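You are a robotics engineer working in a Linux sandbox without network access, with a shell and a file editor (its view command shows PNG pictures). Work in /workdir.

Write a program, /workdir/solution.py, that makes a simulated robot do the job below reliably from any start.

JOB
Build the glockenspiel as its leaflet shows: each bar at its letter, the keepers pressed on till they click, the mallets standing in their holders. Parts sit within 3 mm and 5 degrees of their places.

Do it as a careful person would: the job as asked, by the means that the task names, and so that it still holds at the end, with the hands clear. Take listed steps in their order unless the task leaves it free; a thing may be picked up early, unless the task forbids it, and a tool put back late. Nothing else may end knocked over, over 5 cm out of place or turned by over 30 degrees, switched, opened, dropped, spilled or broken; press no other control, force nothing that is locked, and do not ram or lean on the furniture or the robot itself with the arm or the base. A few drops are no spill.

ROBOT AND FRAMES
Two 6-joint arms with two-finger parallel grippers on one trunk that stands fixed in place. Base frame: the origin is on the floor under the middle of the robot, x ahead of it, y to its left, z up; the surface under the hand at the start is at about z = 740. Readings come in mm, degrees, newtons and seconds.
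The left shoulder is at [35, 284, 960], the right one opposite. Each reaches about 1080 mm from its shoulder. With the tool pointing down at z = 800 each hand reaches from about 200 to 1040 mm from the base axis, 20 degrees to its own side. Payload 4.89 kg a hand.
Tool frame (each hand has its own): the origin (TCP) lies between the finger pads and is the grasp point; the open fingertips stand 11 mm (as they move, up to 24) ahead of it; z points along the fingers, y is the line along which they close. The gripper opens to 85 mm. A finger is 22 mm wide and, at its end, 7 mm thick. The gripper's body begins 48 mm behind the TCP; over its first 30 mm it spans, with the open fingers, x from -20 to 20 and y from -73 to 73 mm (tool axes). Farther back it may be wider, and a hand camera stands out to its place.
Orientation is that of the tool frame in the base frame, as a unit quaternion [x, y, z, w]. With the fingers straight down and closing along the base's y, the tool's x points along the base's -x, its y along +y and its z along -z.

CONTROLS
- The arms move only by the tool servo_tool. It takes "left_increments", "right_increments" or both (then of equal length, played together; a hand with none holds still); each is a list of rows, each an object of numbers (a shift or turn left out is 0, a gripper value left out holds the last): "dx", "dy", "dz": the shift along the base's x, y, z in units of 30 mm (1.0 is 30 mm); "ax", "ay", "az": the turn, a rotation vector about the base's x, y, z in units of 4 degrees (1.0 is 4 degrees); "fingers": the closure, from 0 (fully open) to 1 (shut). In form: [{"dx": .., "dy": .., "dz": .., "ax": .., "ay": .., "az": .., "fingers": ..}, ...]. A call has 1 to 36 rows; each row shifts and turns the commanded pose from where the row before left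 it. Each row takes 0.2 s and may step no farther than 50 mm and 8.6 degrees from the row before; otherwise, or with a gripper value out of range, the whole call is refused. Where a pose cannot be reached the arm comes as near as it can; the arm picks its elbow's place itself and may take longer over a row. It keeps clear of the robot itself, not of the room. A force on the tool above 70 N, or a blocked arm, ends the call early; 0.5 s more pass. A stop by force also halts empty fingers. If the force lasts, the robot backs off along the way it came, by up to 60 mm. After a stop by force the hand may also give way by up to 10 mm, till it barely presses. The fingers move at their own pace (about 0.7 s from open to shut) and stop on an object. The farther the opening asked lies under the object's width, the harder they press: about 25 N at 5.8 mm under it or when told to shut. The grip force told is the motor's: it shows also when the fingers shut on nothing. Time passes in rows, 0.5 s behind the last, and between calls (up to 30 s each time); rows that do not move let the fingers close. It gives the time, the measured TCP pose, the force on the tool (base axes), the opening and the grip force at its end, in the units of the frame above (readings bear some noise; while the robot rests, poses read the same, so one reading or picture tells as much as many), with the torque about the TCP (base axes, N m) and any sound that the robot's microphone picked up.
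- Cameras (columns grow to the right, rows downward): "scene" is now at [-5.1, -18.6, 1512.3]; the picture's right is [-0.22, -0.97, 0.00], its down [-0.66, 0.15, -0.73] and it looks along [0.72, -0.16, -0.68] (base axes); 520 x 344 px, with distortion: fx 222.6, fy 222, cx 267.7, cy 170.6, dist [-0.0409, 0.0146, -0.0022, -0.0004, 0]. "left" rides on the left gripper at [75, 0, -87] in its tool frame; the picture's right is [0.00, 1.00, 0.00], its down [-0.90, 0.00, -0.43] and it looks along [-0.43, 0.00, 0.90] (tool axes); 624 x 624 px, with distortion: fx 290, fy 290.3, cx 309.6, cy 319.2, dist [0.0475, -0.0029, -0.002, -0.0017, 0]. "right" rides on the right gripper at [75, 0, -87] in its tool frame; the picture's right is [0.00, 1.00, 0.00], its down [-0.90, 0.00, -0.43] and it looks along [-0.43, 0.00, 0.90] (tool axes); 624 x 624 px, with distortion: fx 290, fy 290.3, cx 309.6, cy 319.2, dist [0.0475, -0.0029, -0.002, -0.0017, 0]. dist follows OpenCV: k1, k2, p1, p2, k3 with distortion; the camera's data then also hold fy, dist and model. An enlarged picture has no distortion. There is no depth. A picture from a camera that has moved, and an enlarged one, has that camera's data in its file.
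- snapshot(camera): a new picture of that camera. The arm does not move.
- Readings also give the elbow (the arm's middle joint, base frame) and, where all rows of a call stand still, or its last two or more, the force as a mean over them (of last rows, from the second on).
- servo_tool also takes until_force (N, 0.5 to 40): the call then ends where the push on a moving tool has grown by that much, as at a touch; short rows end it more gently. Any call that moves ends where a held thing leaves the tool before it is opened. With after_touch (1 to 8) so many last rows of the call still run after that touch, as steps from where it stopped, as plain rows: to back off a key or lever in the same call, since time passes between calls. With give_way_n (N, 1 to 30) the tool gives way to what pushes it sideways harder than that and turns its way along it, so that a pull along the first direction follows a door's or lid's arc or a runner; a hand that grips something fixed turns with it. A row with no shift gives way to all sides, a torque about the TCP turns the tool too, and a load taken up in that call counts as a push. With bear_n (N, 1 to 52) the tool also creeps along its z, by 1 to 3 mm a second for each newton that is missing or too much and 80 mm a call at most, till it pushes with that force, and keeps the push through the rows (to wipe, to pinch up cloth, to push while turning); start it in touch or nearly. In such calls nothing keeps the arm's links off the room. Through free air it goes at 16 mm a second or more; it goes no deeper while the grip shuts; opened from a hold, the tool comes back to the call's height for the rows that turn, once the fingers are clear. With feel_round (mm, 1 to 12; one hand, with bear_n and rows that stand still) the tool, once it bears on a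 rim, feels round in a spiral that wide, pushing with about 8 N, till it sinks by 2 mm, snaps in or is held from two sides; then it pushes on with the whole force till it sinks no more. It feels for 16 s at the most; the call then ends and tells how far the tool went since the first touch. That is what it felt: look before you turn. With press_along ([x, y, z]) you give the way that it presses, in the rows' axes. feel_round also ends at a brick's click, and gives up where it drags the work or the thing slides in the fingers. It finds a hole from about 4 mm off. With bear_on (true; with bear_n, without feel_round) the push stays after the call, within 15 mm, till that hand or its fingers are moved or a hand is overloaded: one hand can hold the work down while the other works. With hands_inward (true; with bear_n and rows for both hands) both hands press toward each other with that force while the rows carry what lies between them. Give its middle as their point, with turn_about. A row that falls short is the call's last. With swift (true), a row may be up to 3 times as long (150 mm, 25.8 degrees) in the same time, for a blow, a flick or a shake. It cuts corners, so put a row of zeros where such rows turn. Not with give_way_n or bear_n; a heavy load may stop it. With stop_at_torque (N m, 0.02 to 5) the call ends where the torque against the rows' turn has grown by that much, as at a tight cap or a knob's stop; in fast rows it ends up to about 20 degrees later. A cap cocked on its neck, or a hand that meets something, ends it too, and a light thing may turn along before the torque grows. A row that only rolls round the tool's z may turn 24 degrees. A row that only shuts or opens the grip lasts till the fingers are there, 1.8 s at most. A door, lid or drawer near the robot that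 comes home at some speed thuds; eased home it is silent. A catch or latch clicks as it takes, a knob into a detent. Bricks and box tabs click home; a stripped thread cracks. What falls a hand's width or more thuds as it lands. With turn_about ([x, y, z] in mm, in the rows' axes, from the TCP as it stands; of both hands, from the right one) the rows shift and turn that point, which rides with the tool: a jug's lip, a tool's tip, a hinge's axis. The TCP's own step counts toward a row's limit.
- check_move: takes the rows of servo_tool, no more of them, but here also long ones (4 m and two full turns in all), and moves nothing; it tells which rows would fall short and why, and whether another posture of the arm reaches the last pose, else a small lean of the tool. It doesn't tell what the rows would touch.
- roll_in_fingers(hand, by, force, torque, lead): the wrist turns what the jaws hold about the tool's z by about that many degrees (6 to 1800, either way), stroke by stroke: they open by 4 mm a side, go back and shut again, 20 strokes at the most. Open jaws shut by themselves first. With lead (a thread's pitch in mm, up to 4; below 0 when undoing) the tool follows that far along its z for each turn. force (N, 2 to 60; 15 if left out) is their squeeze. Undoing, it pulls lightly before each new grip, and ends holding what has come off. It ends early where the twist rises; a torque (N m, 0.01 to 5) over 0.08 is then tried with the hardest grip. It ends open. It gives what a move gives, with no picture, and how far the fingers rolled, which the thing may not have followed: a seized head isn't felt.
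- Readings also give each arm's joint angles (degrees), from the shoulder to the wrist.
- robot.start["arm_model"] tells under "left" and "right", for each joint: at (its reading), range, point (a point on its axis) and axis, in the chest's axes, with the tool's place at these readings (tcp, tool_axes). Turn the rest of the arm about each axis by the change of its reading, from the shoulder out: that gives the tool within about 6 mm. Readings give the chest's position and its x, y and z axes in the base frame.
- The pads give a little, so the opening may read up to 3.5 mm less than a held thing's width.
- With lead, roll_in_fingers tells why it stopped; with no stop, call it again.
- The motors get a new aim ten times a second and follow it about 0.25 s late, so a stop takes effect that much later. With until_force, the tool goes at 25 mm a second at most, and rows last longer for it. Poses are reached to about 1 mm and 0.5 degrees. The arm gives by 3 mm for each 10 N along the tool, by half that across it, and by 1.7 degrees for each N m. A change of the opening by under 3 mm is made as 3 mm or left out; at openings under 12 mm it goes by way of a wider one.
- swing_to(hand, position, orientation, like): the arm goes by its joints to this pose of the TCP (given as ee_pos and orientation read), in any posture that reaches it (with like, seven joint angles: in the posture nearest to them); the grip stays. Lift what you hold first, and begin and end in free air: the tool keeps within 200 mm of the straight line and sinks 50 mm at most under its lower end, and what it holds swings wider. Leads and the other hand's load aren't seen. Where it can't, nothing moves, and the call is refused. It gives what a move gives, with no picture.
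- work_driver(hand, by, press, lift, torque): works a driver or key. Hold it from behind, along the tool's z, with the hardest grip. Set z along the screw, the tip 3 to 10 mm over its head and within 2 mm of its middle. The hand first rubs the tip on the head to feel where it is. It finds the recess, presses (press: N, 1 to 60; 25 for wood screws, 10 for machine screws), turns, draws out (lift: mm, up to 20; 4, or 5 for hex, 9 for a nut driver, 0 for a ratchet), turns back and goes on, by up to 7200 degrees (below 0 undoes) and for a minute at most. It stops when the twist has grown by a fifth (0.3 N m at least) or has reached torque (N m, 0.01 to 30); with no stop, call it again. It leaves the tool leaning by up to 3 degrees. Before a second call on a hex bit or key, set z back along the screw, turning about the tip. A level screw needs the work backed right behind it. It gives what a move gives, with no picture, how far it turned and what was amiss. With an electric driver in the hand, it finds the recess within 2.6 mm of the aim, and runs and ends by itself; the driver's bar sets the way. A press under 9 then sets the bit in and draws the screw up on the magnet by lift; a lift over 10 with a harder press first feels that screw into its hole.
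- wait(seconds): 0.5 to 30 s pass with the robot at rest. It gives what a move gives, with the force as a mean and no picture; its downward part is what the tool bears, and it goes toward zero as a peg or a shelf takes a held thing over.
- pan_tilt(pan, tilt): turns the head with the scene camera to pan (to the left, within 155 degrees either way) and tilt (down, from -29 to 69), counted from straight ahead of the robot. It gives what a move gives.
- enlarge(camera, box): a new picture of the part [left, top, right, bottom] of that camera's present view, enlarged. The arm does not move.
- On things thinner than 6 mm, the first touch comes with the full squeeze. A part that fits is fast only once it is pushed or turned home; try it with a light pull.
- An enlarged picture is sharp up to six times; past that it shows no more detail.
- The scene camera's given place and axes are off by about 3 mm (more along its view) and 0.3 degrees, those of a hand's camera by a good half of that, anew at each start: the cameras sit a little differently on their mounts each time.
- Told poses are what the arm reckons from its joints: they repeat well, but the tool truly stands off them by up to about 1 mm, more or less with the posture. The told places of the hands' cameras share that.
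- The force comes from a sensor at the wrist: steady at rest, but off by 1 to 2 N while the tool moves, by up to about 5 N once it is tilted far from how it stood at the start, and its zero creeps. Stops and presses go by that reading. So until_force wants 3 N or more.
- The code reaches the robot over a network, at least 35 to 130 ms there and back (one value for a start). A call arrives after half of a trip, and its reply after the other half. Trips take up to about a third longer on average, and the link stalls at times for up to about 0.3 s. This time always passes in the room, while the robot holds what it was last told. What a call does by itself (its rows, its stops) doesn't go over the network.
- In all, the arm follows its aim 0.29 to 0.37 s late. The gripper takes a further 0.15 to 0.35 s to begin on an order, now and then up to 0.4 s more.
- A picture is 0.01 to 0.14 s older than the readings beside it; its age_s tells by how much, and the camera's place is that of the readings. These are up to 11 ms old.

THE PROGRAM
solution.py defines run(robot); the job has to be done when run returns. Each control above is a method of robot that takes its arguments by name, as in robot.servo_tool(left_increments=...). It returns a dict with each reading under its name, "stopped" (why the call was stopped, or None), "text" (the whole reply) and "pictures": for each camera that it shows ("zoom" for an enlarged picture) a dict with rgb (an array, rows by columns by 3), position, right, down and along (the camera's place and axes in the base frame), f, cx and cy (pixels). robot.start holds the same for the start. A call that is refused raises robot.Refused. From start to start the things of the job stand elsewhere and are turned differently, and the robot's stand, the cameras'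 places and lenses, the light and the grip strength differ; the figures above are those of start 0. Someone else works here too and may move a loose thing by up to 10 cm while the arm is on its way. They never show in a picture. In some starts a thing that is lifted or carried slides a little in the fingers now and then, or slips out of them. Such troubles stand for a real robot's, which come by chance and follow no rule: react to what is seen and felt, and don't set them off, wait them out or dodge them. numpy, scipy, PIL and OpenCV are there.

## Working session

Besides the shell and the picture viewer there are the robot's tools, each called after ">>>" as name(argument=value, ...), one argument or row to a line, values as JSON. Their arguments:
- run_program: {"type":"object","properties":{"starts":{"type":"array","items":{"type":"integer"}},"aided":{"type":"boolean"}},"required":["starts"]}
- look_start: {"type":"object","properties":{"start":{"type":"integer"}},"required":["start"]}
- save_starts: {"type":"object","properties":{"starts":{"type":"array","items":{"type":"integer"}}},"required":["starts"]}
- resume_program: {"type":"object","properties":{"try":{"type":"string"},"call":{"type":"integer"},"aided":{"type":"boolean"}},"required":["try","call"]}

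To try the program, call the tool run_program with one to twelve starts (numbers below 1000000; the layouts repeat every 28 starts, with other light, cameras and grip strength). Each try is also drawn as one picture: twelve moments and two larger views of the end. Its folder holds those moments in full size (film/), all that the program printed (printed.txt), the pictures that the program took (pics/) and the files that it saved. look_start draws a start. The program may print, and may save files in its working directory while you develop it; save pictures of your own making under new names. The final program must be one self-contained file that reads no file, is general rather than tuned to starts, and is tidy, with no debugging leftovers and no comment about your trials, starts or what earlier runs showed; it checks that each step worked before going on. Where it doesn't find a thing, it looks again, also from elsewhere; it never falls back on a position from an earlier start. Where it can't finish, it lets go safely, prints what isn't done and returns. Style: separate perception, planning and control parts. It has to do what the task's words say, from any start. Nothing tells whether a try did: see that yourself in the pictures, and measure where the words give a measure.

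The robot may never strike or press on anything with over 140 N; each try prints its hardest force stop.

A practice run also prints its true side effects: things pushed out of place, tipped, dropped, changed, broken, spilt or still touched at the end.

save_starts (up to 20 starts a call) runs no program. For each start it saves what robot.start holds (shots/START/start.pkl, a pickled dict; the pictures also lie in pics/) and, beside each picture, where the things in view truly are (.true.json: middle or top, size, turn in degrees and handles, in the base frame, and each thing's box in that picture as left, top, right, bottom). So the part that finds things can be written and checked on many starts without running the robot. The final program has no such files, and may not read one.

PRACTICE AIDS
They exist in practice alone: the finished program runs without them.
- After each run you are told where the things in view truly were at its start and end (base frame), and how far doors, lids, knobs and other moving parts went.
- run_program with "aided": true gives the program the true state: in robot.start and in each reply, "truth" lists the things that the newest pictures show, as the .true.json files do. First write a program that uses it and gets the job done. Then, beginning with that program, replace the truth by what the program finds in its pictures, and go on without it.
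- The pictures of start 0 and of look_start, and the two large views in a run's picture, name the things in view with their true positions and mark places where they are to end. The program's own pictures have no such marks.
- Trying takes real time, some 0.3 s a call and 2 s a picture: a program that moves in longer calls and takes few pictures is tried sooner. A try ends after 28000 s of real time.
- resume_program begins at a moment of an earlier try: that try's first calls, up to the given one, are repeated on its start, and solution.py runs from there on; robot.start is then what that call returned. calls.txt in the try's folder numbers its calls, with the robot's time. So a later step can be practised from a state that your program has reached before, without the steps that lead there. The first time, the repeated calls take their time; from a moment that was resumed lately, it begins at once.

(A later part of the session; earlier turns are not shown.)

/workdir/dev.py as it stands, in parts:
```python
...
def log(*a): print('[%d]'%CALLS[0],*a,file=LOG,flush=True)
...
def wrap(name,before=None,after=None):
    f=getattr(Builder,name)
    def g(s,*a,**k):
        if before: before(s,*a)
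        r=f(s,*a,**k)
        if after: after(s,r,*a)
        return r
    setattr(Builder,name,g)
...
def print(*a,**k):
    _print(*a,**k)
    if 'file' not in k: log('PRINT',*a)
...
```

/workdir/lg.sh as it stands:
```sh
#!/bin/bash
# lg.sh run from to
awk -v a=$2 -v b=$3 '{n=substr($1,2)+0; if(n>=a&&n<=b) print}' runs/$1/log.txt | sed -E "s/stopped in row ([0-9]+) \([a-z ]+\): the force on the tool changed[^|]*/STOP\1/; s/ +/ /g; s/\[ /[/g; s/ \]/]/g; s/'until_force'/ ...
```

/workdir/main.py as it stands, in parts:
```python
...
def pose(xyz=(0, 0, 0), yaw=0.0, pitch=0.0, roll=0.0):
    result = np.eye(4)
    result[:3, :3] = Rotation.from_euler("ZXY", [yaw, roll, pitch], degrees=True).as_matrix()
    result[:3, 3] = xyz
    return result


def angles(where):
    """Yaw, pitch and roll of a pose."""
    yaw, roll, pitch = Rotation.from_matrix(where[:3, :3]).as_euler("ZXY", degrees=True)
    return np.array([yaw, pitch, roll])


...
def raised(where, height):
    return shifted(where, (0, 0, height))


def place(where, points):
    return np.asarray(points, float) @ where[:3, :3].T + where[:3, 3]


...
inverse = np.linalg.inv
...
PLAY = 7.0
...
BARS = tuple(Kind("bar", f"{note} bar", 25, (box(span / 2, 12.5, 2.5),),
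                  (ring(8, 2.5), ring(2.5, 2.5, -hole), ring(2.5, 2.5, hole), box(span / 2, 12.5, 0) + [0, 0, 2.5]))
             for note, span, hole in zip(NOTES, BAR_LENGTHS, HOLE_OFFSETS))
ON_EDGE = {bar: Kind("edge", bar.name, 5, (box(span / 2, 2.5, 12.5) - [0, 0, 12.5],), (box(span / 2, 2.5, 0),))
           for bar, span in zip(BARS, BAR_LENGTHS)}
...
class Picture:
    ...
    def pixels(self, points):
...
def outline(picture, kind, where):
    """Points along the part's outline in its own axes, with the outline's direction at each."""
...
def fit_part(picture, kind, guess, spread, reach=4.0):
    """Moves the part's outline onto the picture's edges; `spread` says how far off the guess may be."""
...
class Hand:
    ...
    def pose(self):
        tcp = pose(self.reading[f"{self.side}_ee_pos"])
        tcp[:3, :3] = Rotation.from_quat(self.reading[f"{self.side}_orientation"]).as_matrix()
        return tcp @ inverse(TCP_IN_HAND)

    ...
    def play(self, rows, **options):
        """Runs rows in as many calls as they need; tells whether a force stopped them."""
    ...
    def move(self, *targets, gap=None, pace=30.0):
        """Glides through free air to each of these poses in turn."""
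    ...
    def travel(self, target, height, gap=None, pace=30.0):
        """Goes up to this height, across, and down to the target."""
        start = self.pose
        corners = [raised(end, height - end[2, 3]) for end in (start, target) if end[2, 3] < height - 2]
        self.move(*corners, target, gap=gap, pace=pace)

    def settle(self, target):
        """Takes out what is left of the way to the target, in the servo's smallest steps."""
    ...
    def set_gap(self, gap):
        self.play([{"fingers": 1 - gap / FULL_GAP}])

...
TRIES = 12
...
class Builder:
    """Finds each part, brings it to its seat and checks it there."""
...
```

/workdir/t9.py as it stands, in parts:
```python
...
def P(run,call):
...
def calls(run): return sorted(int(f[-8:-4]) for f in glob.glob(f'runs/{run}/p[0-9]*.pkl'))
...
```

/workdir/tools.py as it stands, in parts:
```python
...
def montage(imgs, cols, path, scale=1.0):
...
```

```bash
cd /workdir && cat > t25.py <<'EOF'
from t9 import *
import warnings,time; warnings.simplefilter('ignore')
np.set_printoptions(suppress=True,linewidth=200,precision=1)
loc=lambda p,w:np.r_[m.place(m.inverse(p.frame),w[:3,3]),m.angles(m.inverse(p.frame)@w)].round(1)
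ims=[]
for run,c,k,g in (('039_start22',190,1,(-40.3,-87.6,43,146.5)),('039_start22',430,1,(-40.1,-87.6,42.5,146.4)),('035_start17',192,1,(-5.1,-33.3,48.1,151.7)),('035_start17',210,1,(-128.7,-19.3,7.7,90)),('037_start24',417,7,(-41.4,-166.6,21.1,7.9))):
    p=P(run,c); top=P(run,max(x for x in calls(run) if x<c)); t=time.time(); kind=m.ON_EDGE[m.BARS[k]]; guess=p.frame@m.pose(g[:3],g[3])
    res=[]
    for rise in range(-12,13,4):
      for lean in (-8,-4,0,4,8):
        for roll in (-45,-22,0,22,45):
            g0=m.raised(guess,rise)@m.pose(pitch=lean,roll=roll)
            a=m.fit_part(top,kind,g0,(2,1,0.1,10,0.1,1))
            b=m.fit_part(p,kind,a.pose,(1,0.2,5,2,3,0.1))
            a=m.fit_part(top,kind,b.pose,(0.5,0.5,0.1,1,0.1,0.1),1.5)
            res.append((a.support+b.support,a.support,b.support,b))
    res.sort(key=lambda r:-r[0])
    for r in res[:3]: print(run,loc(p,r[3].pose),'%.2f %.2f'%r[1:3],round(time.time()-t))
    if len(ims)<2:
      for pp in (top,p):
        i=np.clip(pp.rgb*1.2,0,255).astype(np.uint8).copy(); q=res[0][3]
        for u in pp.pixels(m.place(q.pose,m.outline(pp,q.kind,q.pose)[0])): cv2.circle(i,(int(round(u[0])),int(round(u[1]))),1,(0,255,0),-1)
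        ims.append(i)
montage(ims,2,'v/a.png',0.9)
EOF
python3 t25.py
```

```text
039_start22 [-39.7 -85.   43.4 142.4   1.1 -34.3] 0.18 0.89 8
039_start22 [-38.5 -88.3  46.9 147.   -6.6   2.1] 0.56 0.44 8
039_start22 [-37.7 -80.6  36.2 142.3  -2.4 -34.5] 0.09 0.89 8
039_start22 [-38.8 -86.7  44.5 142.2  -3.8 -38.1] 0.24 0.80 8
039_start22 [-37.7 -89.4  51.1 154.7 -10.2  54.6] 0.41 0.61 8
039_start22 [-38.6 -86.3  43.9 143.   -3.1 -23.6] 0.13 0.89 8
035_start17 [ -6.5 -33.4  50.1 151.6  -0.1 -33.5] 0.78 0.91 8
035_start17 [ -6.7 -32.9  49.7 151.6   1.1 -33.4] 0.71 0.91 8
035_start17 [ -6.7 -32.9  49.7 151.8   1.1 -39.9] 0.64 0.94 8
035_start17 [-129.5  -19.6   10.6   89.9    0.1   -0.6] 0.81 0.84 7
035_start17 [-129.4  -19.7   10.5   89.9    0.1   -0.6] 0.80 0.84 7
035_start17 [-129.4  -19.6   10.5   89.8    0.2   -0.6] 0.81 0.83 7
037_start24 [ -43.6 -166.8   24.1    8.    -0.    -0.4] 0.67 0.81 7
037_start24 [ -43.6 -166.8   24.1    8.    -0.    -0.4] 0.67 0.81 7
037_start24 [ -43.6 -166.8   24.1    8.     0.    -0.4] 0.67 0.81 7
```

View /workdir/v/a.png

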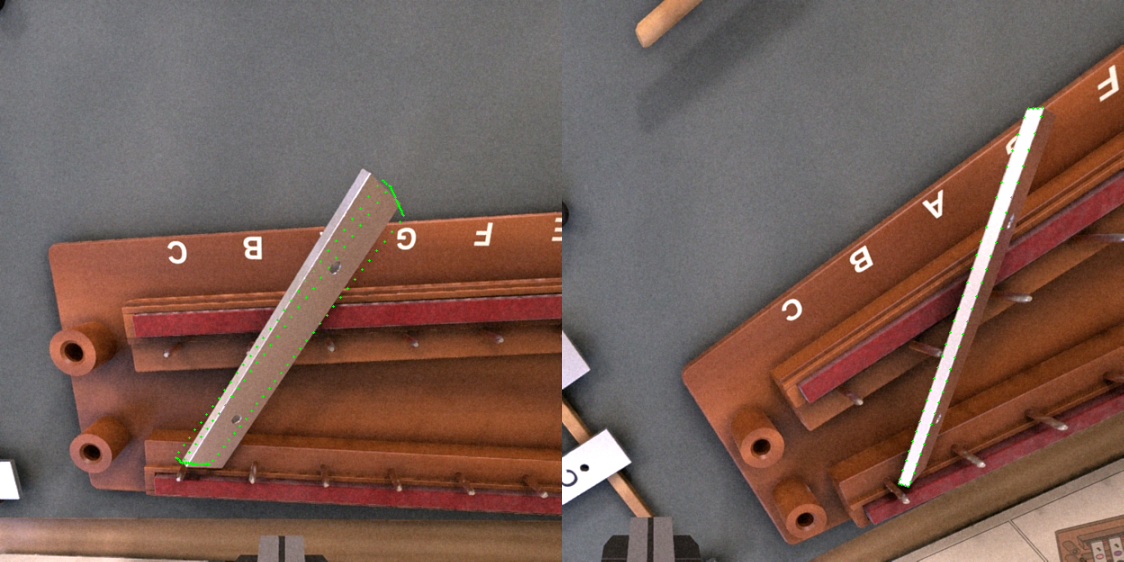

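```bash
cd /workdir && python3 mk.py e0.py
```

```text
(no output)
```

>>> run_program(
  starts=[28,29,30,31,32,33,34,35,36,37,38,39],
  aided=true,
)

```text
start 28: the program ran to its end; ended at 908 s after 500 calls; force stops 0; side effects: none; picture: runs/041_start28/film.png
truly, at the start (base frame, mm): felt strip middle [763.0, -264.0, 753.0], turned -90.0 degrees; mallet middle [652.0, -243.0, 761.0], turned 0.0 degrees; felt strip middle [726.0, -264.0, 753.0], turned -90.0 degrees; mallet middle [687.0, -275.0, 761.0], turned 180.0 degrees; low c note bar middle [829.0, 23.0, 758.0], turned 0.0 degrees; d note bar middle [886.0, -551.0, 758.0], turned 0.0 degrees; e note bar middle [943.0, 23.0, 758.0], turned 0.0 degrees; f note bar middle [772.0, -551.0, 758.0], turned 0.0 degrees; g note bar middle [772.0, 23.0, 758.0], turned 0.0 degrees; a note bar middle [943.0, -551.0, 758.0], turned 0.0 degrees; b note bar middle [886.0, 23.0, 758.0], turned 0.0 degrees; high c note bar middle [829.0, -551.0, 758.0], turned 0.0 degrees; rubber keeper middle [708.0, -49.0, 755.0], turned -90.0 degrees; rubber keeper middle [731.0, -452.0, 755.0], turned 2.0 degrees; rubber keeper middle [668.0, -6.0, 755.0], turned -90.0 degrees; rubber keeper middle [668.0, -522.0, 755.0], turned -90.0 degrees
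truly, at the end (base frame, mm): felt strip middle [940.0, -245.0, 785.0], turned -93.0 degrees; mallet middle [909.0, -425.0, 869.0], turned 20.0 degrees; felt strip middle [842.0, -245.0, 785.0], turned -87.0 degrees; mallet middle [857.0, -426.0, 869.0], turned 162.0 degrees; low c note bar middle [891.0, -111.0, 792.0], turned 90.0 degrees; d note bar middle [890.0, -149.0, 792.0], turned 90.0 degrees; e note bar middle [890.0, -187.0, 792.0], turned -90.0 degrees; f note bar middle [891.0, -225.0, 792.0], turned 90.0 degrees; g note bar middle [891.0, -263.0, 792.0], turned 90.0 degrees; a note bar middle [891.0, -301.0, 792.0], turned 90.0 degrees; b note bar middle [891.0, -339.0, 792.0], turned -90.0 degrees; high c note bar middle [891.0, -378.0, 792.0], turned 90.0 degrees; rubber keeper middle [933.0, -150.0, 802.0], turned -90.0 degrees; rubber keeper middle [930.0, -188.0, 802.0], turned -91.0 degrees; rubber keeper middle [935.0, -112.0, 802.0], turned 21.0 degrees; rubber keeper middle [929.0, -226.0, 802.0], turned -132.0 degrees
The glockenspiel is built.

start 29: the program ran to its end; ended at 884 s after 496 calls; force stops 0; side effects: none; picture: runs/041_start29/film.png
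truly, at the start (base frame, mm): felt strip middle [763.0, -214.0, 753.0], turned -90.0 degrees; mallet middle [652.0, -193.0, 761.0], turned 0.0 degrees; felt strip middle [726.0, -214.0, 753.0], turned -90.0 degrees; mallet middle [687.0, -225.0, 761.0], turned 180.0 degrees; low c note bar middle [829.0, 73.0, 758.0], turned 0.0 degrees; d note bar middle [886.0, -501.0, 758.0], turned 0.0 degrees; e note bar middle [943.0, 73.0, 758.0], turned 0.0 degrees; f note bar middle [772.0, -501.0, 758.0], turned 0.0 degrees; g note bar middle [772.0, 73.0, 758.0], turned 0.0 degrees; a note bar middle [943.0, -501.0, 758.0], turned 0.0 degrees; b note bar middle [886.0, 73.0, 758.0], turned 0.0 degrees; high c note bar middle [829.0, -501.0, 758.0], turned 0.0 degrees; rubber keeper middle [699.0, -55.0, 755.0], turned 171.0 degrees; rubber keeper middle [691.0, -369.0, 755.0], turned 60.0 degrees; rubber keeper middle [668.0, 44.0, 755.0], turned -90.0 degrees; rubber keeper middle [651.0, -448.0, 755.0], turned 56.0 degrees
truly, at the end (base frame, mm): felt strip middle [940.0, -195.0, 785.0], turned -93.0 degrees; mallet middle [910.0, -378.0, 869.0], turned 17.0 degrees; felt strip middle [842.0, -196.0, 785.0], turned -87.0 degrees; mallet middle [864.0, -377.0, 869.0], turned 163.0 degrees; low c note bar middle [891.0, -61.0, 792.0], turned 90.0 degrees; d note bar middle [891.0, -99.0, 792.0], turned 90.0 degrees; e note bar middle [890.0, -137.0, 792.0], turned 90.0 degrees; f note bar middle [890.0, -175.0, 792.0], turned 90.0 degrees; g note bar middle [891.0, -213.0, 792.0], turned 90.0 degrees; a note bar middle [890.0, -251.0, 792.0], turned 90.0 degrees; b note bar middle [891.0, -289.0, 792.0], turned -90.0 degrees; high c note bar middle [890.0,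 -328.0, 792.0], turned 90.0 degrees; rubber keeper middle [933.0, -100.0, 802.0], turned 170.0 degrees; rubber keeper middle [930.0, -138.0, 802.0], turned -89.0 degrees; rubber keeper middle [935.0, -62.0, 802.0], turned 173.0 degrees; rubber keeper middle [929.0, -176.0, 802.0], turned 4.0 degrees
The glockenspiel is built.

start 30: the program ran to its end; ended at 988 s after 537 calls; force stops 0; side effects: none; picture: runs/041_start30/film.png
truly, at the start (base frame, mm): felt strip middle [763.0, -114.0, 753.0], turned -90.0 degrees; mallet middle [652.0, -93.0, 761.0], turned 0.0 degrees; felt strip middle [726.0, -114.0, 753.0], turned -90.0 degrees; mallet middle [687.0, -125.0, 761.0], turned 180.0 degrees; low c note bar middle [829.0, 173.0, 758.0], turned 0.0 degrees; d note bar middle [886.0, -401.0, 758.0], turned 0.0 degrees; e note bar middle [943.0, 173.0, 758.0], turned 0.0 degrees; f note bar middle [772.0, -401.0, 758.0], turned 0.0 degrees; g note bar middle [772.0, 173.0, 758.0], turned 0.0 degrees; a note bar middle [943.0, -401.0, 758.0], turned 0.0 degrees; b note bar middle [886.0, 173.0, 758.0], turned 0.0 degrees; high c note bar middle [829.0, -401.0, 758.0], turned 0.0 degrees; rubber keeper middle [691.0, 24.0, 755.0], turned -157.0 degrees; rubber keeper middle [708.0, -329.0, 755.0], turned -90.0 degrees; rubber keeper middle [668.0, 144.0, 755.0], turned -90.0 degrees; rubber keeper middle [668.0, -372.0, 755.0], turned -90.0 degrees
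truly, at the end (base frame, mm): felt strip middle [941.0, -95.0, 785.0], turned -93.0 degrees; mallet middle [910.0, -274.0, 869.0], turned 20.0 degrees; felt strip middle [842.0, -94.0, 785.0], turned -87.0 degrees; mallet middle [859.0, -276.0, 869.0], turned 164.0 degrees; low c note bar middle [892.0, 39.0, 792.0], turned -90.0 degrees; d note bar middle [890.0, 0.0, 792.0], turned 90.0 degrees; e note bar middle [891.0, -37.0, 792.0], turned -90.0 degrees; f note bar middle [891.0, -75.0, 792.0], turned 90.0 degrees; g note bar middle [891.0, -113.0, 792.0], turned -90.0 degrees; a note bar middle [890.0, -151.0, 792.0], turned -90.0 degrees; b note bar middle [891.0, -189.0, 792.0], turned -90.0 degrees; high c note bar middle [891.0, -228.0, 792.0], turned -90.0 degrees; rubber keeper middle [933.0, 0.0, 802.0], turned -157.0 degrees; rubber keeper middle [930.0, -38.0, 802.0], turned -90.0 degrees; rubber keeper middle [935.0, 38.0, 802.0], turned -90.0 degrees; rubber keeper middle [929.0, -76.0, 802.0], turned -157.0 degrees
The glockenspiel is built.

start 31: the program ran to its end; ended at 955 s after 539 calls; force stops 0; side effects: none; picture: runs/041_start31/film.png
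truly, at the start (base frame, mm): felt strip middle [763.0, -214.0, 753.0], turned -90.0 degrees; mallet middle [652.0, -193.0, 761.0], turned 0.0 degrees; felt strip middle [726.0, -214.0, 753.0], turned -90.0 degrees; mallet middle [687.0, -225.0, 761.0], turned 180.0 degrees; low c note bar middle [829.0, 73.0, 758.0], turned 0.0 degrees; d note bar middle [886.0, -501.0, 758.0], turned 0.0 degrees; e note bar middle [943.0, 73.0, 758.0], turned 0.0 degrees; f note bar middle [772.0, -501.0, 758.0], turned 0.0 degrees; g note bar middle [772.0, 73.0, 758.0], turned 0.0 degrees; a note bar middle [943.0, -501.0, 758.0], turned 0.0 degrees; b note bar middle [886.0, 73.0, 758.0], turned 0.0 degrees; high c note bar middle [829.0, -501.0, 758.0], turned 0.0 degrees; rubber keeper middle [690.0, 6.0, 755.0], turned 51.0 degrees; rubber keeper middle [699.0, -454.0, 755.0], turned -145.0 degrees; rubber keeper middle [668.0, 44.0, 755.0], turned -90.0 degrees; rubber keeper middle [668.0, -472.0, 755.0], turned -90.0 degrees
truly, at the end (base frame, mm): felt strip middle [842.0, -195.0, 785.0], turned -87.0 degrees; mallet middle [914.0, -377.0, 869.0], turned 15.0 degrees; felt strip middle [941.0, -195.0, 785.0], turned -93.0 degrees; mallet middle [862.0, -376.0, 869.0], turned 165.0 degrees; low c note bar middle [892.0, -61.0, 792.0], turned -90.0 degrees; d note bar middle [892.0, -99.0, 792.0], turned 90.0 degrees; e note bar middle [892.0, -137.0, 792.0], turned -90.0 degrees; f note bar middle [892.0, -175.0, 792.0], turned 90.0 degrees; g note bar middle [891.0, -213.0, 792.0], turned 90.0 degrees; a note bar middle [891.0, -252.0, 792.0], turned -90.0 degrees; b note bar middle [891.0, -289.0, 792.0], turned -90.0 degrees; high c note bar middle [891.0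, -329.0, 792.0], turned 90.0 degrees; rubber keeper middle [933.0, -100.0, 802.0], turned 55.0 degrees; rubber keeper middle [931.0, -138.0, 802.0], turned -91.0 degrees; rubber keeper middle [936.0, -62.0, 802.0], turned -11.0 degrees; rubber keeper middle [930.0, -176.0, 802.0], turned -88.0 degrees
keeper of high C: the frame's letters do not show
The glockenspiel is built.

start 32: the program ran to its end; ended at 976 s after 538 calls; force stops 0; side effects: none; picture: runs/041_start32/film.png
truly, at the start (base frame, mm): felt strip middle [763.0, -264.0, 753.0], turned -90.0 degrees; mallet middle [652.0, -243.0, 761.0], turned 0.0 degrees; felt strip middle [726.0, -264.0, 753.0], turned -90.0 degrees; mallet middle [687.0, -275.0, 761.0], turned -180.0 degrees; low c note bar middle [829.0, 23.0, 758.0], turned 0.0 degrees; d note bar middle [886.0, -551.0, 758.0], turned 0.0 degrees; e note bar middle [943.0, 23.0, 758.0], turned 0.0 degrees; f note bar middle [772.0, -551.0, 758.0], turned 0.0 degrees; g note bar middle [772.0, 23.0, 758.0], turned 0.0 degrees; a note bar middle [943.0, -551.0, 758.0], turned 0.0 degrees; b note bar middle [886.0, 23.0, 758.0], turned 0.0 degrees; high c note bar middle [829.0, -551.0, 758.0], turned 0.0 degrees; rubber keeper middle [699.0, -132.0, 755.0], turned 62.0 degrees; rubber keeper middle [703.0, -445.0, 755.0], turned -70.0 degrees; rubber keeper middle [668.0, -6.0, 755.0], turned -90.0 degrees; rubber keeper middle [653.0, -549.0, 755.0], turned 36.0 degrees
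truly, at the end (base frame, mm): felt strip middle [941.0, -245.0, 785.0], turned -93.0 degrees; mallet middle [913.0, -425.0, 869.0], turned 16.0 degrees; felt strip middle [843.0, -245.0, 785.0], turned -87.0 degrees; mallet middle [858.0, -425.0, 869.0], turned 163.0 degrees; low c note bar middle [892.0, -111.0, 792.0], turned -90.0 degrees; d note bar middle [891.0, -149.0, 792.0], turned -90.0 degrees; e note bar middle [892.0, -187.0, 792.0], turned -90.0 degrees; f note bar middle [892.0, -225.0, 792.0], turned -90.0 degrees; g note bar middle [892.0, -263.0, 792.0], turned -90.0 degrees; a note bar middle [891.0, -301.0, 792.0], turned -90.0 degrees; b note bar middle [891.0, -339.0, 792.0], turned -90.0 degrees; high c note bar middle [891.0, -378.0, 792.0], turned -90.0 degrees; rubber keeper middle [933.0, -150.0, 802.0], turned 66.0 degrees; rubber keeper middle [931.0, -188.0, 802.0], turned -91.0 degrees; rubber keeper middle [923.0, -378.0, 802.0], turned 22.0 degrees; rubber keeper middle [935.0, -112.0, 802.0], turned -41.0 degrees
keeper of low C: the keeper is no longer where it was
The glockenspiel is built.

start 33: the program ran to its end; ended at 1061 s after 554 calls; force stops 0; side effects: none; picture: runs/041_start33/film.png
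truly, at the start (base frame, mm): felt strip middle [813.0, -164.0, 753.0], turned -90.0 degrees; mallet middle [702.0, -143.0, 761.0], turned 0.0 degrees; felt strip middle [776.0, -164.0, 753.0], turned -90.0 degrees; mallet middle [737.0, -175.0, 761.0], turned 180.0 degrees; low c note bar middle [879.0, 123.0, 758.0], turned 0.0 degrees; d note bar middle [936.0, -451.0, 758.0], turned 0.0 degrees; e note bar middle [993.0, 123.0, 758.0], turned 0.0 degrees; f note bar middle [822.0, -451.0, 758.0], turned 0.0 degrees; g note bar middle [822.0, 123.0, 758.0], turned 0.0 degrees; a note bar middle [993.0, -451.0, 758.0], turned 0.0 degrees; b note bar middle [936.0, 123.0, 758.0], turned 0.0 degrees; high c note bar middle [879.0, -451.0, 758.0], turned 0.0 degrees; rubber keeper middle [752.0, 72.0, 755.0], turned 129.0 degrees; rubber keeper middle [769.0, -404.0, 755.0], turned 175.0 degrees; rubber keeper middle [709.0, 120.0, 755.0], turned -98.0 degrees; rubber keeper middle [718.0, -422.0, 755.0], turned -90.0 degrees
truly, at the end (base frame, mm): felt strip middle [892.0, -146.0, 785.0], turned -87.0 degrees; mallet middle [960.0, -328.0, 869.0], turned 15.0 degrees; felt strip middle [991.0, -145.0, 785.0], turned -93.0 degrees; mallet middle [910.0, -327.0, 869.0], turned 166.0 degrees; low c note bar middle [941.0, -12.0, 792.0], turned 90.0 degrees; d note bar middle [941.0, -51.0, 792.0], turned 90.0 degrees; e note bar middle [941.0, -88.0, 792.0], turned -90.0 degrees; f note bar middle [941.0, -126.0, 792.0], turned 90.0 degrees; g note bar middle [941.0, -164.0, 792.0], turned -90.0 degrees; a note bar middle [941.0, -202.0, 792.0], turned 90.0 degrees; b note bar middle [941.0, -240.0, 792.0], turned -90.0 degrees; high c note bar middle [941.0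, -278.0, 792.0], turned 90.0 degrees; rubber keeper middle [980.0, -88.0, 802.0], turned -84.0 degrees; rubber keeper middle [985.0, -12.0, 802.0], turned -93.0 degrees; rubber keeper middle [979.0, -126.0, 802.0], turned -17.0 degrees; rubber keeper middle [972.0, -278.0, 802.0], turned -129.0 degrees
The glockenspiel is built.

start 34: the program ran to its end; ended at 912 s after 506 calls; force stops 0; side effects: none; picture: runs/041_start34/film.png
truly, at the start (base frame, mm): felt strip middle [763.0, -164.0, 753.0], turned -90.0 degrees; mallet middle [652.0, -143.0, 761.0], turned 0.0 degrees; felt strip middle [726.0, -164.0, 753.0], turned -90.0 degrees; mallet middle [687.0, -175.0, 761.0], turned 180.0 degrees; low c note bar middle [829.0, 123.0, 758.0], turned 0.0 degrees; d note bar middle [886.0, -451.0, 758.0], turned 0.0 degrees; e note bar middle [943.0, 123.0, 758.0], turned 0.0 degrees; f note bar middle [772.0, -451.0, 758.0], turned 0.0 degrees; g note bar middle [772.0, 123.0, 758.0], turned 0.0 degrees; a note bar middle [943.0, -451.0, 758.0], turned 0.0 degrees; b note bar middle [886.0, 123.0, 758.0], turned 0.0 degrees; high c note bar middle [829.0, -451.0, 758.0], turned 0.0 degrees; rubber keeper middle [720.0, 46.0, 755.0], turned -48.0 degrees; rubber keeper middle [715.0, -395.0, 755.0], turned -66.0 degrees; rubber keeper middle [681.0, 71.0, 755.0], turned -7.0 degrees; rubber keeper middle [668.0, -422.0, 755.0], turned -90.0 degrees
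truly, at the end (base frame, mm): felt strip middle [940.0, -145.0, 785.0], turned -93.0 degrees; mallet middle [909.0, -327.0, 869.0], turned 17.0 degrees; felt strip middle [842.0, -145.0, 785.0], turned -87.0 degrees; mallet middle [862.0, -324.0, 869.0], turned 165.0 degrees; low c note bar middle [891.0, -11.0, 792.0], turned 90.0 degrees; d note bar middle [890.0, -49.0, 792.0], turned -90.0 degrees; e note bar middle [890.0, -87.0, 792.0], turned 90.0 degrees; f note bar middle [890.0, -125.0, 792.0], turned -90.0 degrees; g note bar middle [890.0, -164.0, 792.0], turned -90.0 degrees; a note bar middle [889.0, -201.0, 792.0], turned -90.0 degrees; b note bar middle [889.0, -239.0, 792.0], turned -90.0 degrees; high c note bar middle [889.0, -277.0, 792.0], turned -90.0 degrees; rubber keeper middle [932.0, -50.0, 802.0], turned -49.0 degrees; rubber keeper middle [930.0, -87.0, 802.0], turned -10.0 degrees; rubber keeper middle [935.0, -12.0, 802.0], turned -116.0 degrees; rubber keeper middle [929.0, -125.0, 802.0], turned -58.0 degrees
The glockenspiel is built.

start 35: the program ran to its end; ended at 875 s after 489 calls; force stops 0; side effects: none; picture: runs/041_start35/film.png
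truly, at the start (base frame, mm): felt strip middle [763.0, -214.0, 753.0], turned -90.0 degrees; mallet middle [652.0, -193.0, 761.0], turned 0.0 degrees; felt strip middle [726.0, -214.0, 753.0], turned -90.0 degrees; mallet middle [687.0, -225.0, 761.0], turned 180.0 degrees; low c note bar middle [829.0, 73.0, 758.0], turned 0.0 degrees; d note bar middle [886.0, -501.0, 758.0], turned 0.0 degrees; e note bar middle [943.0, 73.0, 758.0], turned 0.0 degrees; f note bar middle [772.0, -501.0, 758.0], turned 0.0 degrees; g note bar middle [772.0, 73.0, 758.0], turned 0.0 degrees; a note bar middle [943.0, -501.0, 758.0], turned 0.0 degrees; b note bar middle [886.0, 73.0, 758.0], turned 0.0 degrees; high c note bar middle [829.0, -501.0, 758.0], turned 0.0 degrees; rubber keeper middle [699.0, -41.0, 755.0], turned -23.0 degrees; rubber keeper middle [702.0, -450.0, 755.0], turned -122.0 degrees; rubber keeper middle [668.0, 44.0, 755.0], turned -90.0 degrees; rubber keeper middle [649.0, -495.0, 755.0], turned 78.0 degrees
truly, at the end (base frame, mm): felt strip middle [842.0, -195.0, 785.0], turned -87.0 degrees; mallet middle [916.0, -375.0, 869.0], turned 17.0 degrees; felt strip middle [940.0, -195.0, 785.0], turned -93.0 degrees; mallet middle [857.0, -377.0, 869.0], turned 164.0 degrees; low c note bar middle [891.0, -61.0, 792.0], turned -90.0 degrees; d note bar middle [890.0, -99.0, 792.0], turned 90.0 degrees; e note bar middle [890.0, -137.0, 792.0], turned 90.0 degrees; f note bar middle [891.0, -175.0, 792.0], turned 90.0 degrees; g note bar middle [891.0, -213.0, 792.0], turned -90.0 degrees; a note bar middle [890.0, -251.0, 792.0], turned -90.0 degrees; b note bar middle [891.0, -289.0, 792.0], turned -90.0 degrees; high c note bar middle [891.0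, -328.0, 792.0], turned 90.0 degrees; rubber keeper middle [933.0, -100.0, 802.0], turned -23.0 degrees; rubber keeper middle [930.0, -138.0, 802.0], turned -90.0 degrees; rubber keeper middle [935.0, -62.0, 802.0], turned -136.0 degrees; rubber keeper middle [929.0, -176.0, 802.0], turned -88.0 degrees
The glockenspiel is built.

start 36: the program ran to its end; ended at 1248 s after 636 calls; force stops 0; side effects: none; picture: runs/041_start36/film.png
truly, at the start (base frame, mm): felt strip middle [813.0, -64.0, 753.0], turned -90.0 degrees; mallet middle [702.0, -43.0, 761.0], turned 0.0 degrees; felt strip middle [776.0, -64.0, 753.0], turned -90.0 degrees; mallet middle [737.0, -75.0, 761.0], turned 180.0 degrees; low c note bar middle [879.0, 223.0, 758.0], turned 0.0 degrees; d note bar middle [936.0, -351.0, 758.0], turned 0.0 degrees; e note bar middle [993.0, 223.0, 758.0], turned 0.0 degrees; f note bar middle [822.0, -351.0, 758.0], turned 0.0 degrees; g note bar middle [822.0, 223.0, 758.0], turned 0.0 degrees; a note bar middle [993.0, -351.0, 758.0], turned 0.0 degrees; b note bar middle [936.0, 223.0, 758.0], turned 0.0 degrees; high c note bar middle [879.0, -351.0, 758.0], turned 0.0 degrees; rubber keeper middle [745.0, 85.0, 755.0], turned -8.0 degrees; rubber keeper middle [780.0, -268.0, 755.0], turned 104.0 degrees; rubber keeper middle [718.0, 194.0, 755.0], turned -90.0 degrees; rubber keeper middle [718.0, -322.0, 755.0], turned -90.0 degrees
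truly, at the end (base frame, mm): felt strip middle [991.0, -46.0, 785.0], turned -93.0 degrees; mallet middle [960.0, -228.0, 869.0], turned 17.0 degrees; felt strip middle [893.0, -45.0, 785.0], turned -87.0 degrees; mallet middle [911.0, -227.0, 869.0], turned 164.0 degrees; low c note bar middle [941.0, 88.0, 792.0], turned 89.0 degrees; d note bar middle [941.0, 49.0, 792.0], turned -90.0 degrees; e note bar middle [941.0, 12.0, 792.0], turned 90.0 degrees; f note bar middle [942.0, -26.0, 792.0], turned -90.0 degrees; g note bar middle [941.0, -65.0, 792.0], turned -90.0 degrees; a note bar middle [941.0, -102.0, 792.0], turned 90.0 degrees; b note bar middle [941.0, -141.0, 792.0], turned -90.0 degrees; high c note bar middle [941.0, -179.0, 792.0], turned -90.0 degrees; rubber keeper middle [983.0, 50.0, 802.0], turned -10.0 degrees; rubber keeper middle [981.0, 12.0, 802.0], turned -88.0 degrees; rubber keeper middle [986.0, 88.0, 802.0], turned -82.0 degrees; rubber keeper middle [980.0, -26.0, 802.0], turned 51.0 degrees
G bar: a move was stopped: stopped in row 12 (left hand): the held thing left the tool; the commanded pose is now the measured one
G bar: something is in the way of the fingers at the G bar
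G bar: it is out of reach
G bar: the fingers missed the G bar
B bar: a move was stopped: stopped in row 11 (left hand): the held thing left the tool; the commanded pose is now the measured one
The glockenspiel is built.

start 37: the program ran to its end; ended at 906 s after 506 calls; force stops 0; side effects: none; picture: runs/041_start37/film.png
truly, at the start (base frame, mm): felt strip middle [763.0, -264.0, 753.0], turned -90.0 degrees; mallet middle [652.0, -243.0, 761.0], turned 0.0 degrees; felt strip middle [726.0, -264.0, 753.0], turned -90.0 degrees; mallet middle [687.0, -275.0, 761.0], turned 180.0 degrees; low c note bar middle [829.0, 23.0, 758.0], turned 0.0 degrees; d note bar middle [886.0, -551.0, 758.0], turned 0.0 degrees; e note bar middle [943.0, 23.0, 758.0], turned 0.0 degrees; f note bar middle [772.0, -551.0, 758.0], turned 0.0 degrees; g note bar middle [772.0, 23.0, 758.0], turned 0.0 degrees; a note bar middle [943.0, -551.0, 758.0], turned 0.0 degrees; b note bar middle [886.0, 23.0, 758.0], turned 0.0 degrees; high c note bar middle [829.0, -551.0, 758.0], turned 0.0 degrees; rubber keeper middle [689.0, -113.0, 755.0], turned 178.0 degrees; rubber keeper middle [737.0, -477.0, 755.0], turned 139.0 degrees; rubber keeper middle [668.0, -6.0, 755.0], turned -90.0 degrees; rubber keeper middle [668.0, -522.0, 755.0], turned -90.0 degrees
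truly, at the end (base frame, mm): felt strip middle [940.0, -244.0, 785.0], turned -93.0 degrees; mallet middle [914.0, -427.0, 869.0], turned 17.0 degrees; felt strip middle [841.0, -244.0, 785.0], turned -87.0 degrees; mallet middle [860.0, -425.0, 869.0], turned 164.0 degrees; low c note bar middle [891.0, -110.0, 792.0], turned -90.0 degrees; d note bar middle [889.0, -149.0, 792.0], turned -90.0 degrees; e note bar middle [890.0, -186.0, 792.0], turned -90.0 degrees; f note bar middle [891.0, -224.0, 792.0], turned -90.0 degrees; g note bar middle [890.0, -262.0, 792.0], turned -90.0 degrees; a note bar middle [890.0, -302.0, 792.0], turned -90.0 degrees; b note bar middle [890.0, -338.0, 792.0], turned -90.0 degrees; high c note bar middle [891.0, -377.0, 792.0], turned 90.0 degrees; rubber keeper middle [932.0, -149.0, 802.0], turned 169.0 degrees; rubber keeper middle [928.0, -225.0, 802.0], turned -89.0 degrees; rubber keeper middle [934.0, -111.0, 802.0], turned 37.0 degrees; rubber keeper middle [929.0, -187.0, 802.0], turned -96.0 degrees
The glockenspiel is built.

start 38: the program ran to its end; ended at 929 s after 508 calls; force stops 0; side effects: none; picture: runs/041_start38/film.png
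truly, at the start (base frame, mm): felt strip middle [763.0, -114.0, 753.0], turned -90.0 degrees; mallet middle [652.0, -93.0, 761.0], turned 0.0 degrees; felt strip middle [726.0, -114.0, 753.0], turned -90.0 degrees; mallet middle [687.0, -125.0, 761.0], turned 180.0 degrees; low c note bar middle [829.0, 173.0, 758.0], turned 0.0 degrees; d note bar middle [886.0, -401.0, 758.0], turned 0.0 degrees; e note bar middle [943.0, 173.0, 758.0], turned 0.0 degrees; f note bar middle [772.0, -401.0, 758.0], turned 0.0 degrees; g note bar middle [772.0, 173.0, 758.0], turned 0.0 degrees; a note bar middle [943.0, -401.0, 758.0], turned 0.0 degrees; b note bar middle [886.0, 173.0, 758.0], turned 0.0 degrees; high c note bar middle [829.0, -401.0, 758.0], turned 0.0 degrees; rubber keeper middle [683.0, 49.0, 755.0], turned 167.0 degrees; rubber keeper middle [740.0, -288.0, 755.0], turned 37.0 degrees; rubber keeper middle [659.0, 78.0, 755.0], turned -22.0 degrees; rubber keeper middle [663.0, -333.0, 755.0], turned -82.0 degrees
truly, at the end (base frame, mm): felt strip middle [939.0, -93.0, 785.0], turned -92.0 degrees; mallet middle [916.0, -274.0, 869.0], turned 16.0 degrees; felt strip middle [841.0, -93.0, 785.0], turned -87.0 degrees; mallet middle [864.0, -274.0, 869.0], turned 165.0 degrees; low c note bar middle [889.0, 41.0, 792.0], turned 90.0 degrees; d note bar middle [889.0, 2.0, 792.0], turned -90.0 degrees; e note bar middle [889.0, -34.0, 792.0], turned -90.0 degrees; f note bar middle [889.0, -72.0, 792.0], turned 90.0 degrees; g note bar middle [891.0, -110.0, 792.0], turned -90.0 degrees; a note bar middle [891.0, -148.0, 792.0], turned -90.0 degrees; b note bar middle [890.0, -186.0, 792.0], turned -90.0 degrees; high c note bar middle [891.0,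 -226.0, 792.0], turned 90.0 degrees; rubber keeper middle [931.0, 3.0, 802.0], turned 166.0 degrees; rubber keeper middle [929.0, -35.0, 802.0], turned -24.0 degrees; rubber keeper middle [933.0, 41.0, 802.0], turned -11.0 degrees; rubber keeper middle [928.0, -73.0, 802.0], turned -108.0 degrees
The glockenspiel is built.

start 39: the program ran to its end; ended at 1105 s after 613 calls; force stops 0; side effects: none; picture: runs/041_start39/film.png
truly, at the start (base frame, mm): felt strip middle [813.0, -214.0, 753.0], turned -90.0 degrees; mallet middle [702.0, -193.0, 761.0], turned 0.0 degrees; felt strip middle [776.0, -214.0, 753.0], turned -90.0 degrees; mallet middle [737.0, -225.0, 761.0], turned -180.0 degrees; low c note bar middle [879.0, 73.0, 758.0], turned 0.0 degrees; d note bar middle [936.0, -501.0, 758.0], turned 0.0 degrees; e note bar middle [993.0, 73.0, 758.0], turned 0.0 degrees; f note bar middle [822.0, -501.0, 758.0], turned 0.0 degrees; g note bar middle [822.0, 73.0, 758.0], turned 0.0 degrees; a note bar middle [993.0, -501.0, 758.0], turned 0.0 degrees; b note bar middle [936.0, 73.0, 758.0], turned 0.0 degrees; high c note bar middle [879.0, -501.0, 758.0], turned 0.0 degrees; rubber keeper middle [737.0, -1.0, 755.0], turned 32.0 degrees; rubber keeper middle [780.0, -391.0, 755.0], turned 127.0 degrees; rubber keeper middle [718.0, 44.0, 755.0], turned -90.0 degrees; rubber keeper middle [718.0, -472.0, 755.0], turned -90.0 degrees
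truly, at the end (base frame, mm): felt strip middle [893.0, -194.0, 785.0], turned -87.0 degrees; mallet middle [964.0, -375.0, 869.0], turned 17.0 degrees; felt strip middle [991.0, -195.0, 785.0], turned -93.0 degrees; mallet middle [911.0, -375.0, 869.0], turned 162.0 degrees; low c note bar middle [941.0, -61.0, 792.0], turned -90.0 degrees; d note bar middle [941.0, -99.0, 792.0], turned 90.0 degrees; e note bar middle [941.0, -137.0, 792.0], turned -90.0 degrees; f note bar middle [942.0, -175.0, 792.0], turned 90.0 degrees; g note bar middle [941.0, -213.0, 792.0], turned -90.0 degrees; a note bar middle [941.0, -251.0, 792.0], turned 90.0 degrees; b note bar middle [941.0, -290.0, 792.0], turned 90.0 degrees; high c note bar middle [942.0, -328.0, 792.0], turned 90.0 degrees; rubber keeper middle [983.0, -100.0, 802.0], turned 30.0 degrees; rubber keeper middle [981.0, -138.0, 802.0], turned -76.0 degrees; rubber keeper middle [973.0, -328.0, 802.0], turned -80.0 degrees; rubber keeper middle [986.0, -62.0, 802.0], turned -90.0 degrees
G bar: a move was stopped: stopped in row 5 (right hand): the held thing left the tool; the commanded pose is now the measured one
keeper of G: the keeper is no longer where it was
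keeper of G: a move was stopped: stopped in row 5 (right hand): the held thing left the tool; the commanded pose is now the measured one
The glockenspiel is built.
```

```bash
cd /workdir && ls shots/0 shots/0/pics start0/pics runs/041_start28 | grep -v -E '^[op][0-9]|^state' | head -40; python3 - <<'EOF'
import json,glob
for f in glob.glob('/workdir/shots/0/**/*.true.json',recursive=True):
    d=json.load(open(f)); L=d if isinstance(d,list) else d.get('things',d)
    print(f,type(d), list(d) if isinstance(d,dict) else '')
    for t in L:
        if 'mallet' in str(t) or 'place' in str(t): print('  ',t)
EOF
./lg.sh 041_start28 440 999 200 | sed -n '/SEAT far mallet/,$p'
```

```text
runs/041_start28:
calls.txt
film
film.png
log.txt
pics
printed.txt
solution.py
start.pkl

shots/0:
pics
start.pkl

shots/0/pics:
000_left.json
000_left.png
000_left.true.json
000_right.json
000_right.png
000_right.true.json
000_scene.json
000_scene.png
000_scene.true.json

start0/pics:
000_left.json
000_left.png
000_right.json
000_right.png
000_scene.json
000_scene.png
/workdir/shots/0/pics/000_scene.true.json <class 'dict'> ['time_s', 'things']
   {'name': 'mallet', 'centre': [652.0, -243.0, 761.0], 'size': [22.0, 22.0, 218.0], 'yaw': 0.0, 'tilt': 90, 'foot_top_z': [747.0, 774.0], 'box': [261, 183, 307, 194]}
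   {'name': 'mallet', 'centre': [687.0, -275.0, 761.0], 'size': [22.0, 22.0, 218.0], 'yaw': 180.0, 'tilt': 90, 'foot_top_z': [747.0, 774.0], 'box': [266, 179, 311, 188]}
/workdir/shots/0/pics/000_right.true.json <class 'dict'> ['time_s', 'things']
   {'name': 'mallet', 'centre': [652.0, -243.0, 761.0], 'size': [22.0, 22.0, 218.0], 'yaw': 0.0, 'tilt': 90, 'foot_top_z': [747.0, 774.0], 'box': [284, 283, 454, 301]}
   {'name': 'mallet', 'centre': [687.0, -275.0, 761.0], 'size': [22.0, 22.0, 218.0], 'yaw': 180.0, 'tilt': 90, 'foot_top_z': [747.0, 774.0], 'box': [261, 308, 424, 325]}
/workdir/shots/0/pics/000_left.true.json <class 'dict'> ['time_s', 'things']
   {'name': 'mallet', 'centre': [652.0, -243.0, 761.0], 'size': [22.0, 22.0, 218.0], 'yaw': 0.0, 'tilt': 90, 'foot_top_z': [747.0, 774.0], 'box': [-10, 310, 39, 317]}
   {'name': 'mallet', 'centre': [687.0, -275.0, 761.0], 'size': [22.0, 22.0, 218.0], 'yaw': 180.0, 'tilt': 90, 'foot_top_z': [747.0, 774.0], 'box': [-10, 331, 24, 349]}
[441] SEAT far mallet t 783.6
[445] examine mallet [-238.8 -20.7 -1.7] s0.5 -> [-238.8 -20.8 0.9 -90.0 90.0 -0.]
[445] take right cost 22 [-238.8 -18.2 -2.1 -90.0 40.0 -0.] -> [25.0 -180.7 129.4 -0. -50. 0.]
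[447] fit take mallet s0.7 [-238.4 -20.2 0.6 -89.9 90.0 -0.] d [0.3 0.3 -0.5 -0.0 -0.0 0.] off 0.8
[449] r 16 {uf: 5} [-238.6 -18.6 -2.9 -90.0 40.1 0.1] F [1.3 0.3 1.9] T [-1.6 1. 1.2] gap 14.4 0.0 
[451] r 1 {} [-237.5 -17.4 -2.3 -90.1 40.1 0.2] F [3.6 0.6 3.7] T [-1.7 0.5 0.7] gap 8.0 34.3 
[452] r 4 {uf: 12} [-238.8 -17.3 13.2 -90.0 40.1 0.1] F [1.4 0.5 1.3] T [-1.5 0.8 1.2] gap 8.0 34.5 
[455] track True [889.8 -245.6 760.7 0.0]
[458] r 27 {uf: 3} [-56.2 -180.4 128.9 0.2 -50.3 0.2] F [-1. 0.6 -1.1] T [-1.2 -3.9 -0.8] gap 8.0 34.9 STOP20
[459] track True [890.0 -245.3 760.7 0.1]
[460] fit end s0.7 [-59.6 -180.8 132.0 -0.0 0.1 0.1] d [0.0 -0.0 -0. 0.0 0.5 -0.] tip [-59.9 -180.5 0.0]
[463] r 36 {uf: 4} [24.8 -180.3 128.8 0.2 -50.5 -0.2] F [-0.7 0.6 -0.9] T [-1. -4.1 -0.8] gap 8.0 34.3 STOP36
[464] r 1 {} [24.8 -180.3 128.7 0.2 -50.5 -0.2] F [-1.5 0.7 -1.8] T [-1. -3.8 -0.8] gap 14.4 0.1 
[467] track True [889.5 -245.8 760.5 0.1]
[468] SEAT near mallet t 840.3
[476] examine mallet [-203.1 -6.4 0.2] s0.8 -> [-203.3 -6.2 0.2 89.9 90.3 -0.]
[476] take right cost 23 [-203.3 -8.8 -2.8 89.9 40.3 -0.] -> [-26.9 -180.7 129.4 -0. -50. 0.]
[478] fit take mallet s0.7 [-203.1 -5.8 0.1 90.0 90.2 -0.] d [0.1 -0.1 0.4 -0.1 -0.1 -0.] off 0.7
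[480] r 16 {uf: 5} [-202.9 -7.8 -3.9 90.2 40.1 -0.3] F [-0.8 -1.1 -0.8] T [-0.3 -1.2 0.9] gap 14.4 0.0 
[482] r 1 {} [-202.1 -7.8 -2.1 90.3 40.1 -0.4] F [1.7 -1.5 -1.1] T [-0.6 -1.9 0.9] gap 7.7 34.8 
[483] r 4 {uf: 12} [-203.0 -7.6 13.0 90.2 40.1 -0.3] F [-0.8 -1.2 -1.8] T [-1.1 -1.4 0.8] gap 7.7 34.1 
[486] track True [889.9 -245.6 760.8 0.0]
[489] r 27 {uf: 3} [-57.3 -180.4 129.1 -0.4 -50.4 -0.4] F [-1.5 0.8 -1.2] T [-1.4 -4.1 -1.] gap 7.7 35.1 STOP20
[490] track True [890.0 -245.1 760.8 0.1]
[491] fit end s0.6 [-59.9 -180.9 132.0 -0.0 0.2 -0.5] d [0.0 -0.0 -0. -0.2 0.4 0.0] tip [-60.5 -182.1 0.0]
[494] r 36 {uf: 4} [-27.0 -180.7 129.2 -0.5 -50.4 0.0] F [-1.4 0.7 -0.8] T [-1.3 -4.4 -0.9] gap 7.7 34.8 STOP36
[495] r 1 {} [-27.0 -180.7 129.3 -0.5 -50.4 0.0] F [-1.6 0.8 -1.9] T [-1.4 -3.9 -0.9] gap 14.4 0.0 
[498] track True [889.5 -245.6 760.6 0.1]
[500] PRINT The glockenspiel is built.
```

View /workdir/runs/041_start28/film.png

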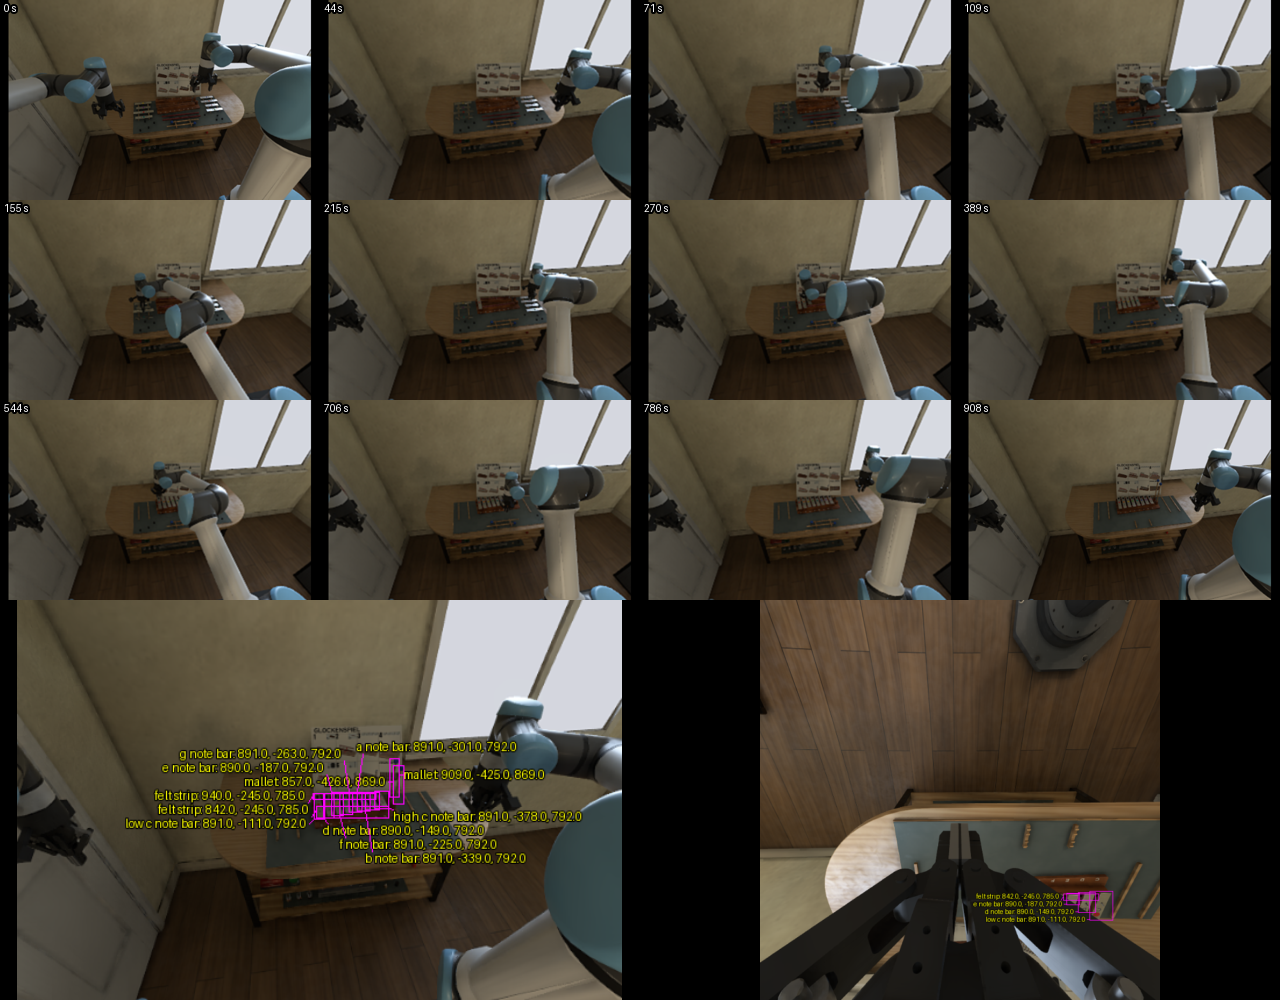

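```bash
cd /workdir && cat > e7.py <<'EOF'
NSEATS=2; TRIES=6
def tr(tag):
    b=B[0]; rep=b.hand.robot.snapshot(camera='scene'); T=rep['truth']; T=T['things'] if isinstance(T,dict) else T
    log('TRUTH',tag,[(place(inverse(b.frame),t['centre']).round(1).tolist(),t.get('tilt')) for t in T if t['name']=='mallet' and t['centre'][2]>800], loc(b.hand.pose@inverse(b.last.hold)))
_rel=Builder.release
def rel(s,kind):
    s.last=s.held; tr('held')
    s.held=None; s.hand.set_gap(max(kind.width,s.hand.gap)+PLAY); tr('open'); s.hand.play([{}]*5); tr('open+1s')
    s.hand.move(s.hand.pose@pose((0,0,60))); tr('back')
Builder.release=rel
_low=Builder.lower
def low(s,seat,home):
    s.last=s.held; s.hand.travel(raised(home,33),s.hand.pose[2,3]-1); s.hand.settle(raised(home,33)); tr('above'); return _low(s,seat,home)
Builder.lower=low
wrap('is_filled',None,lambda s,r,*a: tr('checked'))
EOF
python3 mk.py e7.py 041_start28 441 041_start35 $(grep "SEAT far mallet" runs/041_start35/log.txt | sed -E 's/\[([0-9]+)\].*/\1/'); grep "SEAT far mallet" runs/041_start*/log.txt
```

```text
[783.6, 749.7]
runs/041_start28/log.txt:[441] SEAT far mallet t 783.6
runs/041_start29/log.txt:[435] SEAT far mallet t 760.4
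runs/041_start30/log.txt:[476] SEAT far mallet t 866.3
runs/041_start31/log.txt:[474] SEAT far mallet t 825.7
runs/041_start32/log.txt:[476] SEAT far mallet t 846.1
runs/041_start33/log.txt:[491] SEAT far mallet t 932.6
runs/041_start34/log.txt:[448] SEAT far mallet t 790.9
runs/041_start35/log.txt:[426] SEAT far mallet t 749.7
runs/041_start36/log.txt:[579] SEAT far mallet t 1127.2
runs/041_start37/log.txt:[445] SEAT far mallet t 782.8
runs/041_start38/log.txt:[450] SEAT far mallet t 810.8
runs/041_start39/log.txt:[549] SEAT far mallet t 978.7
```

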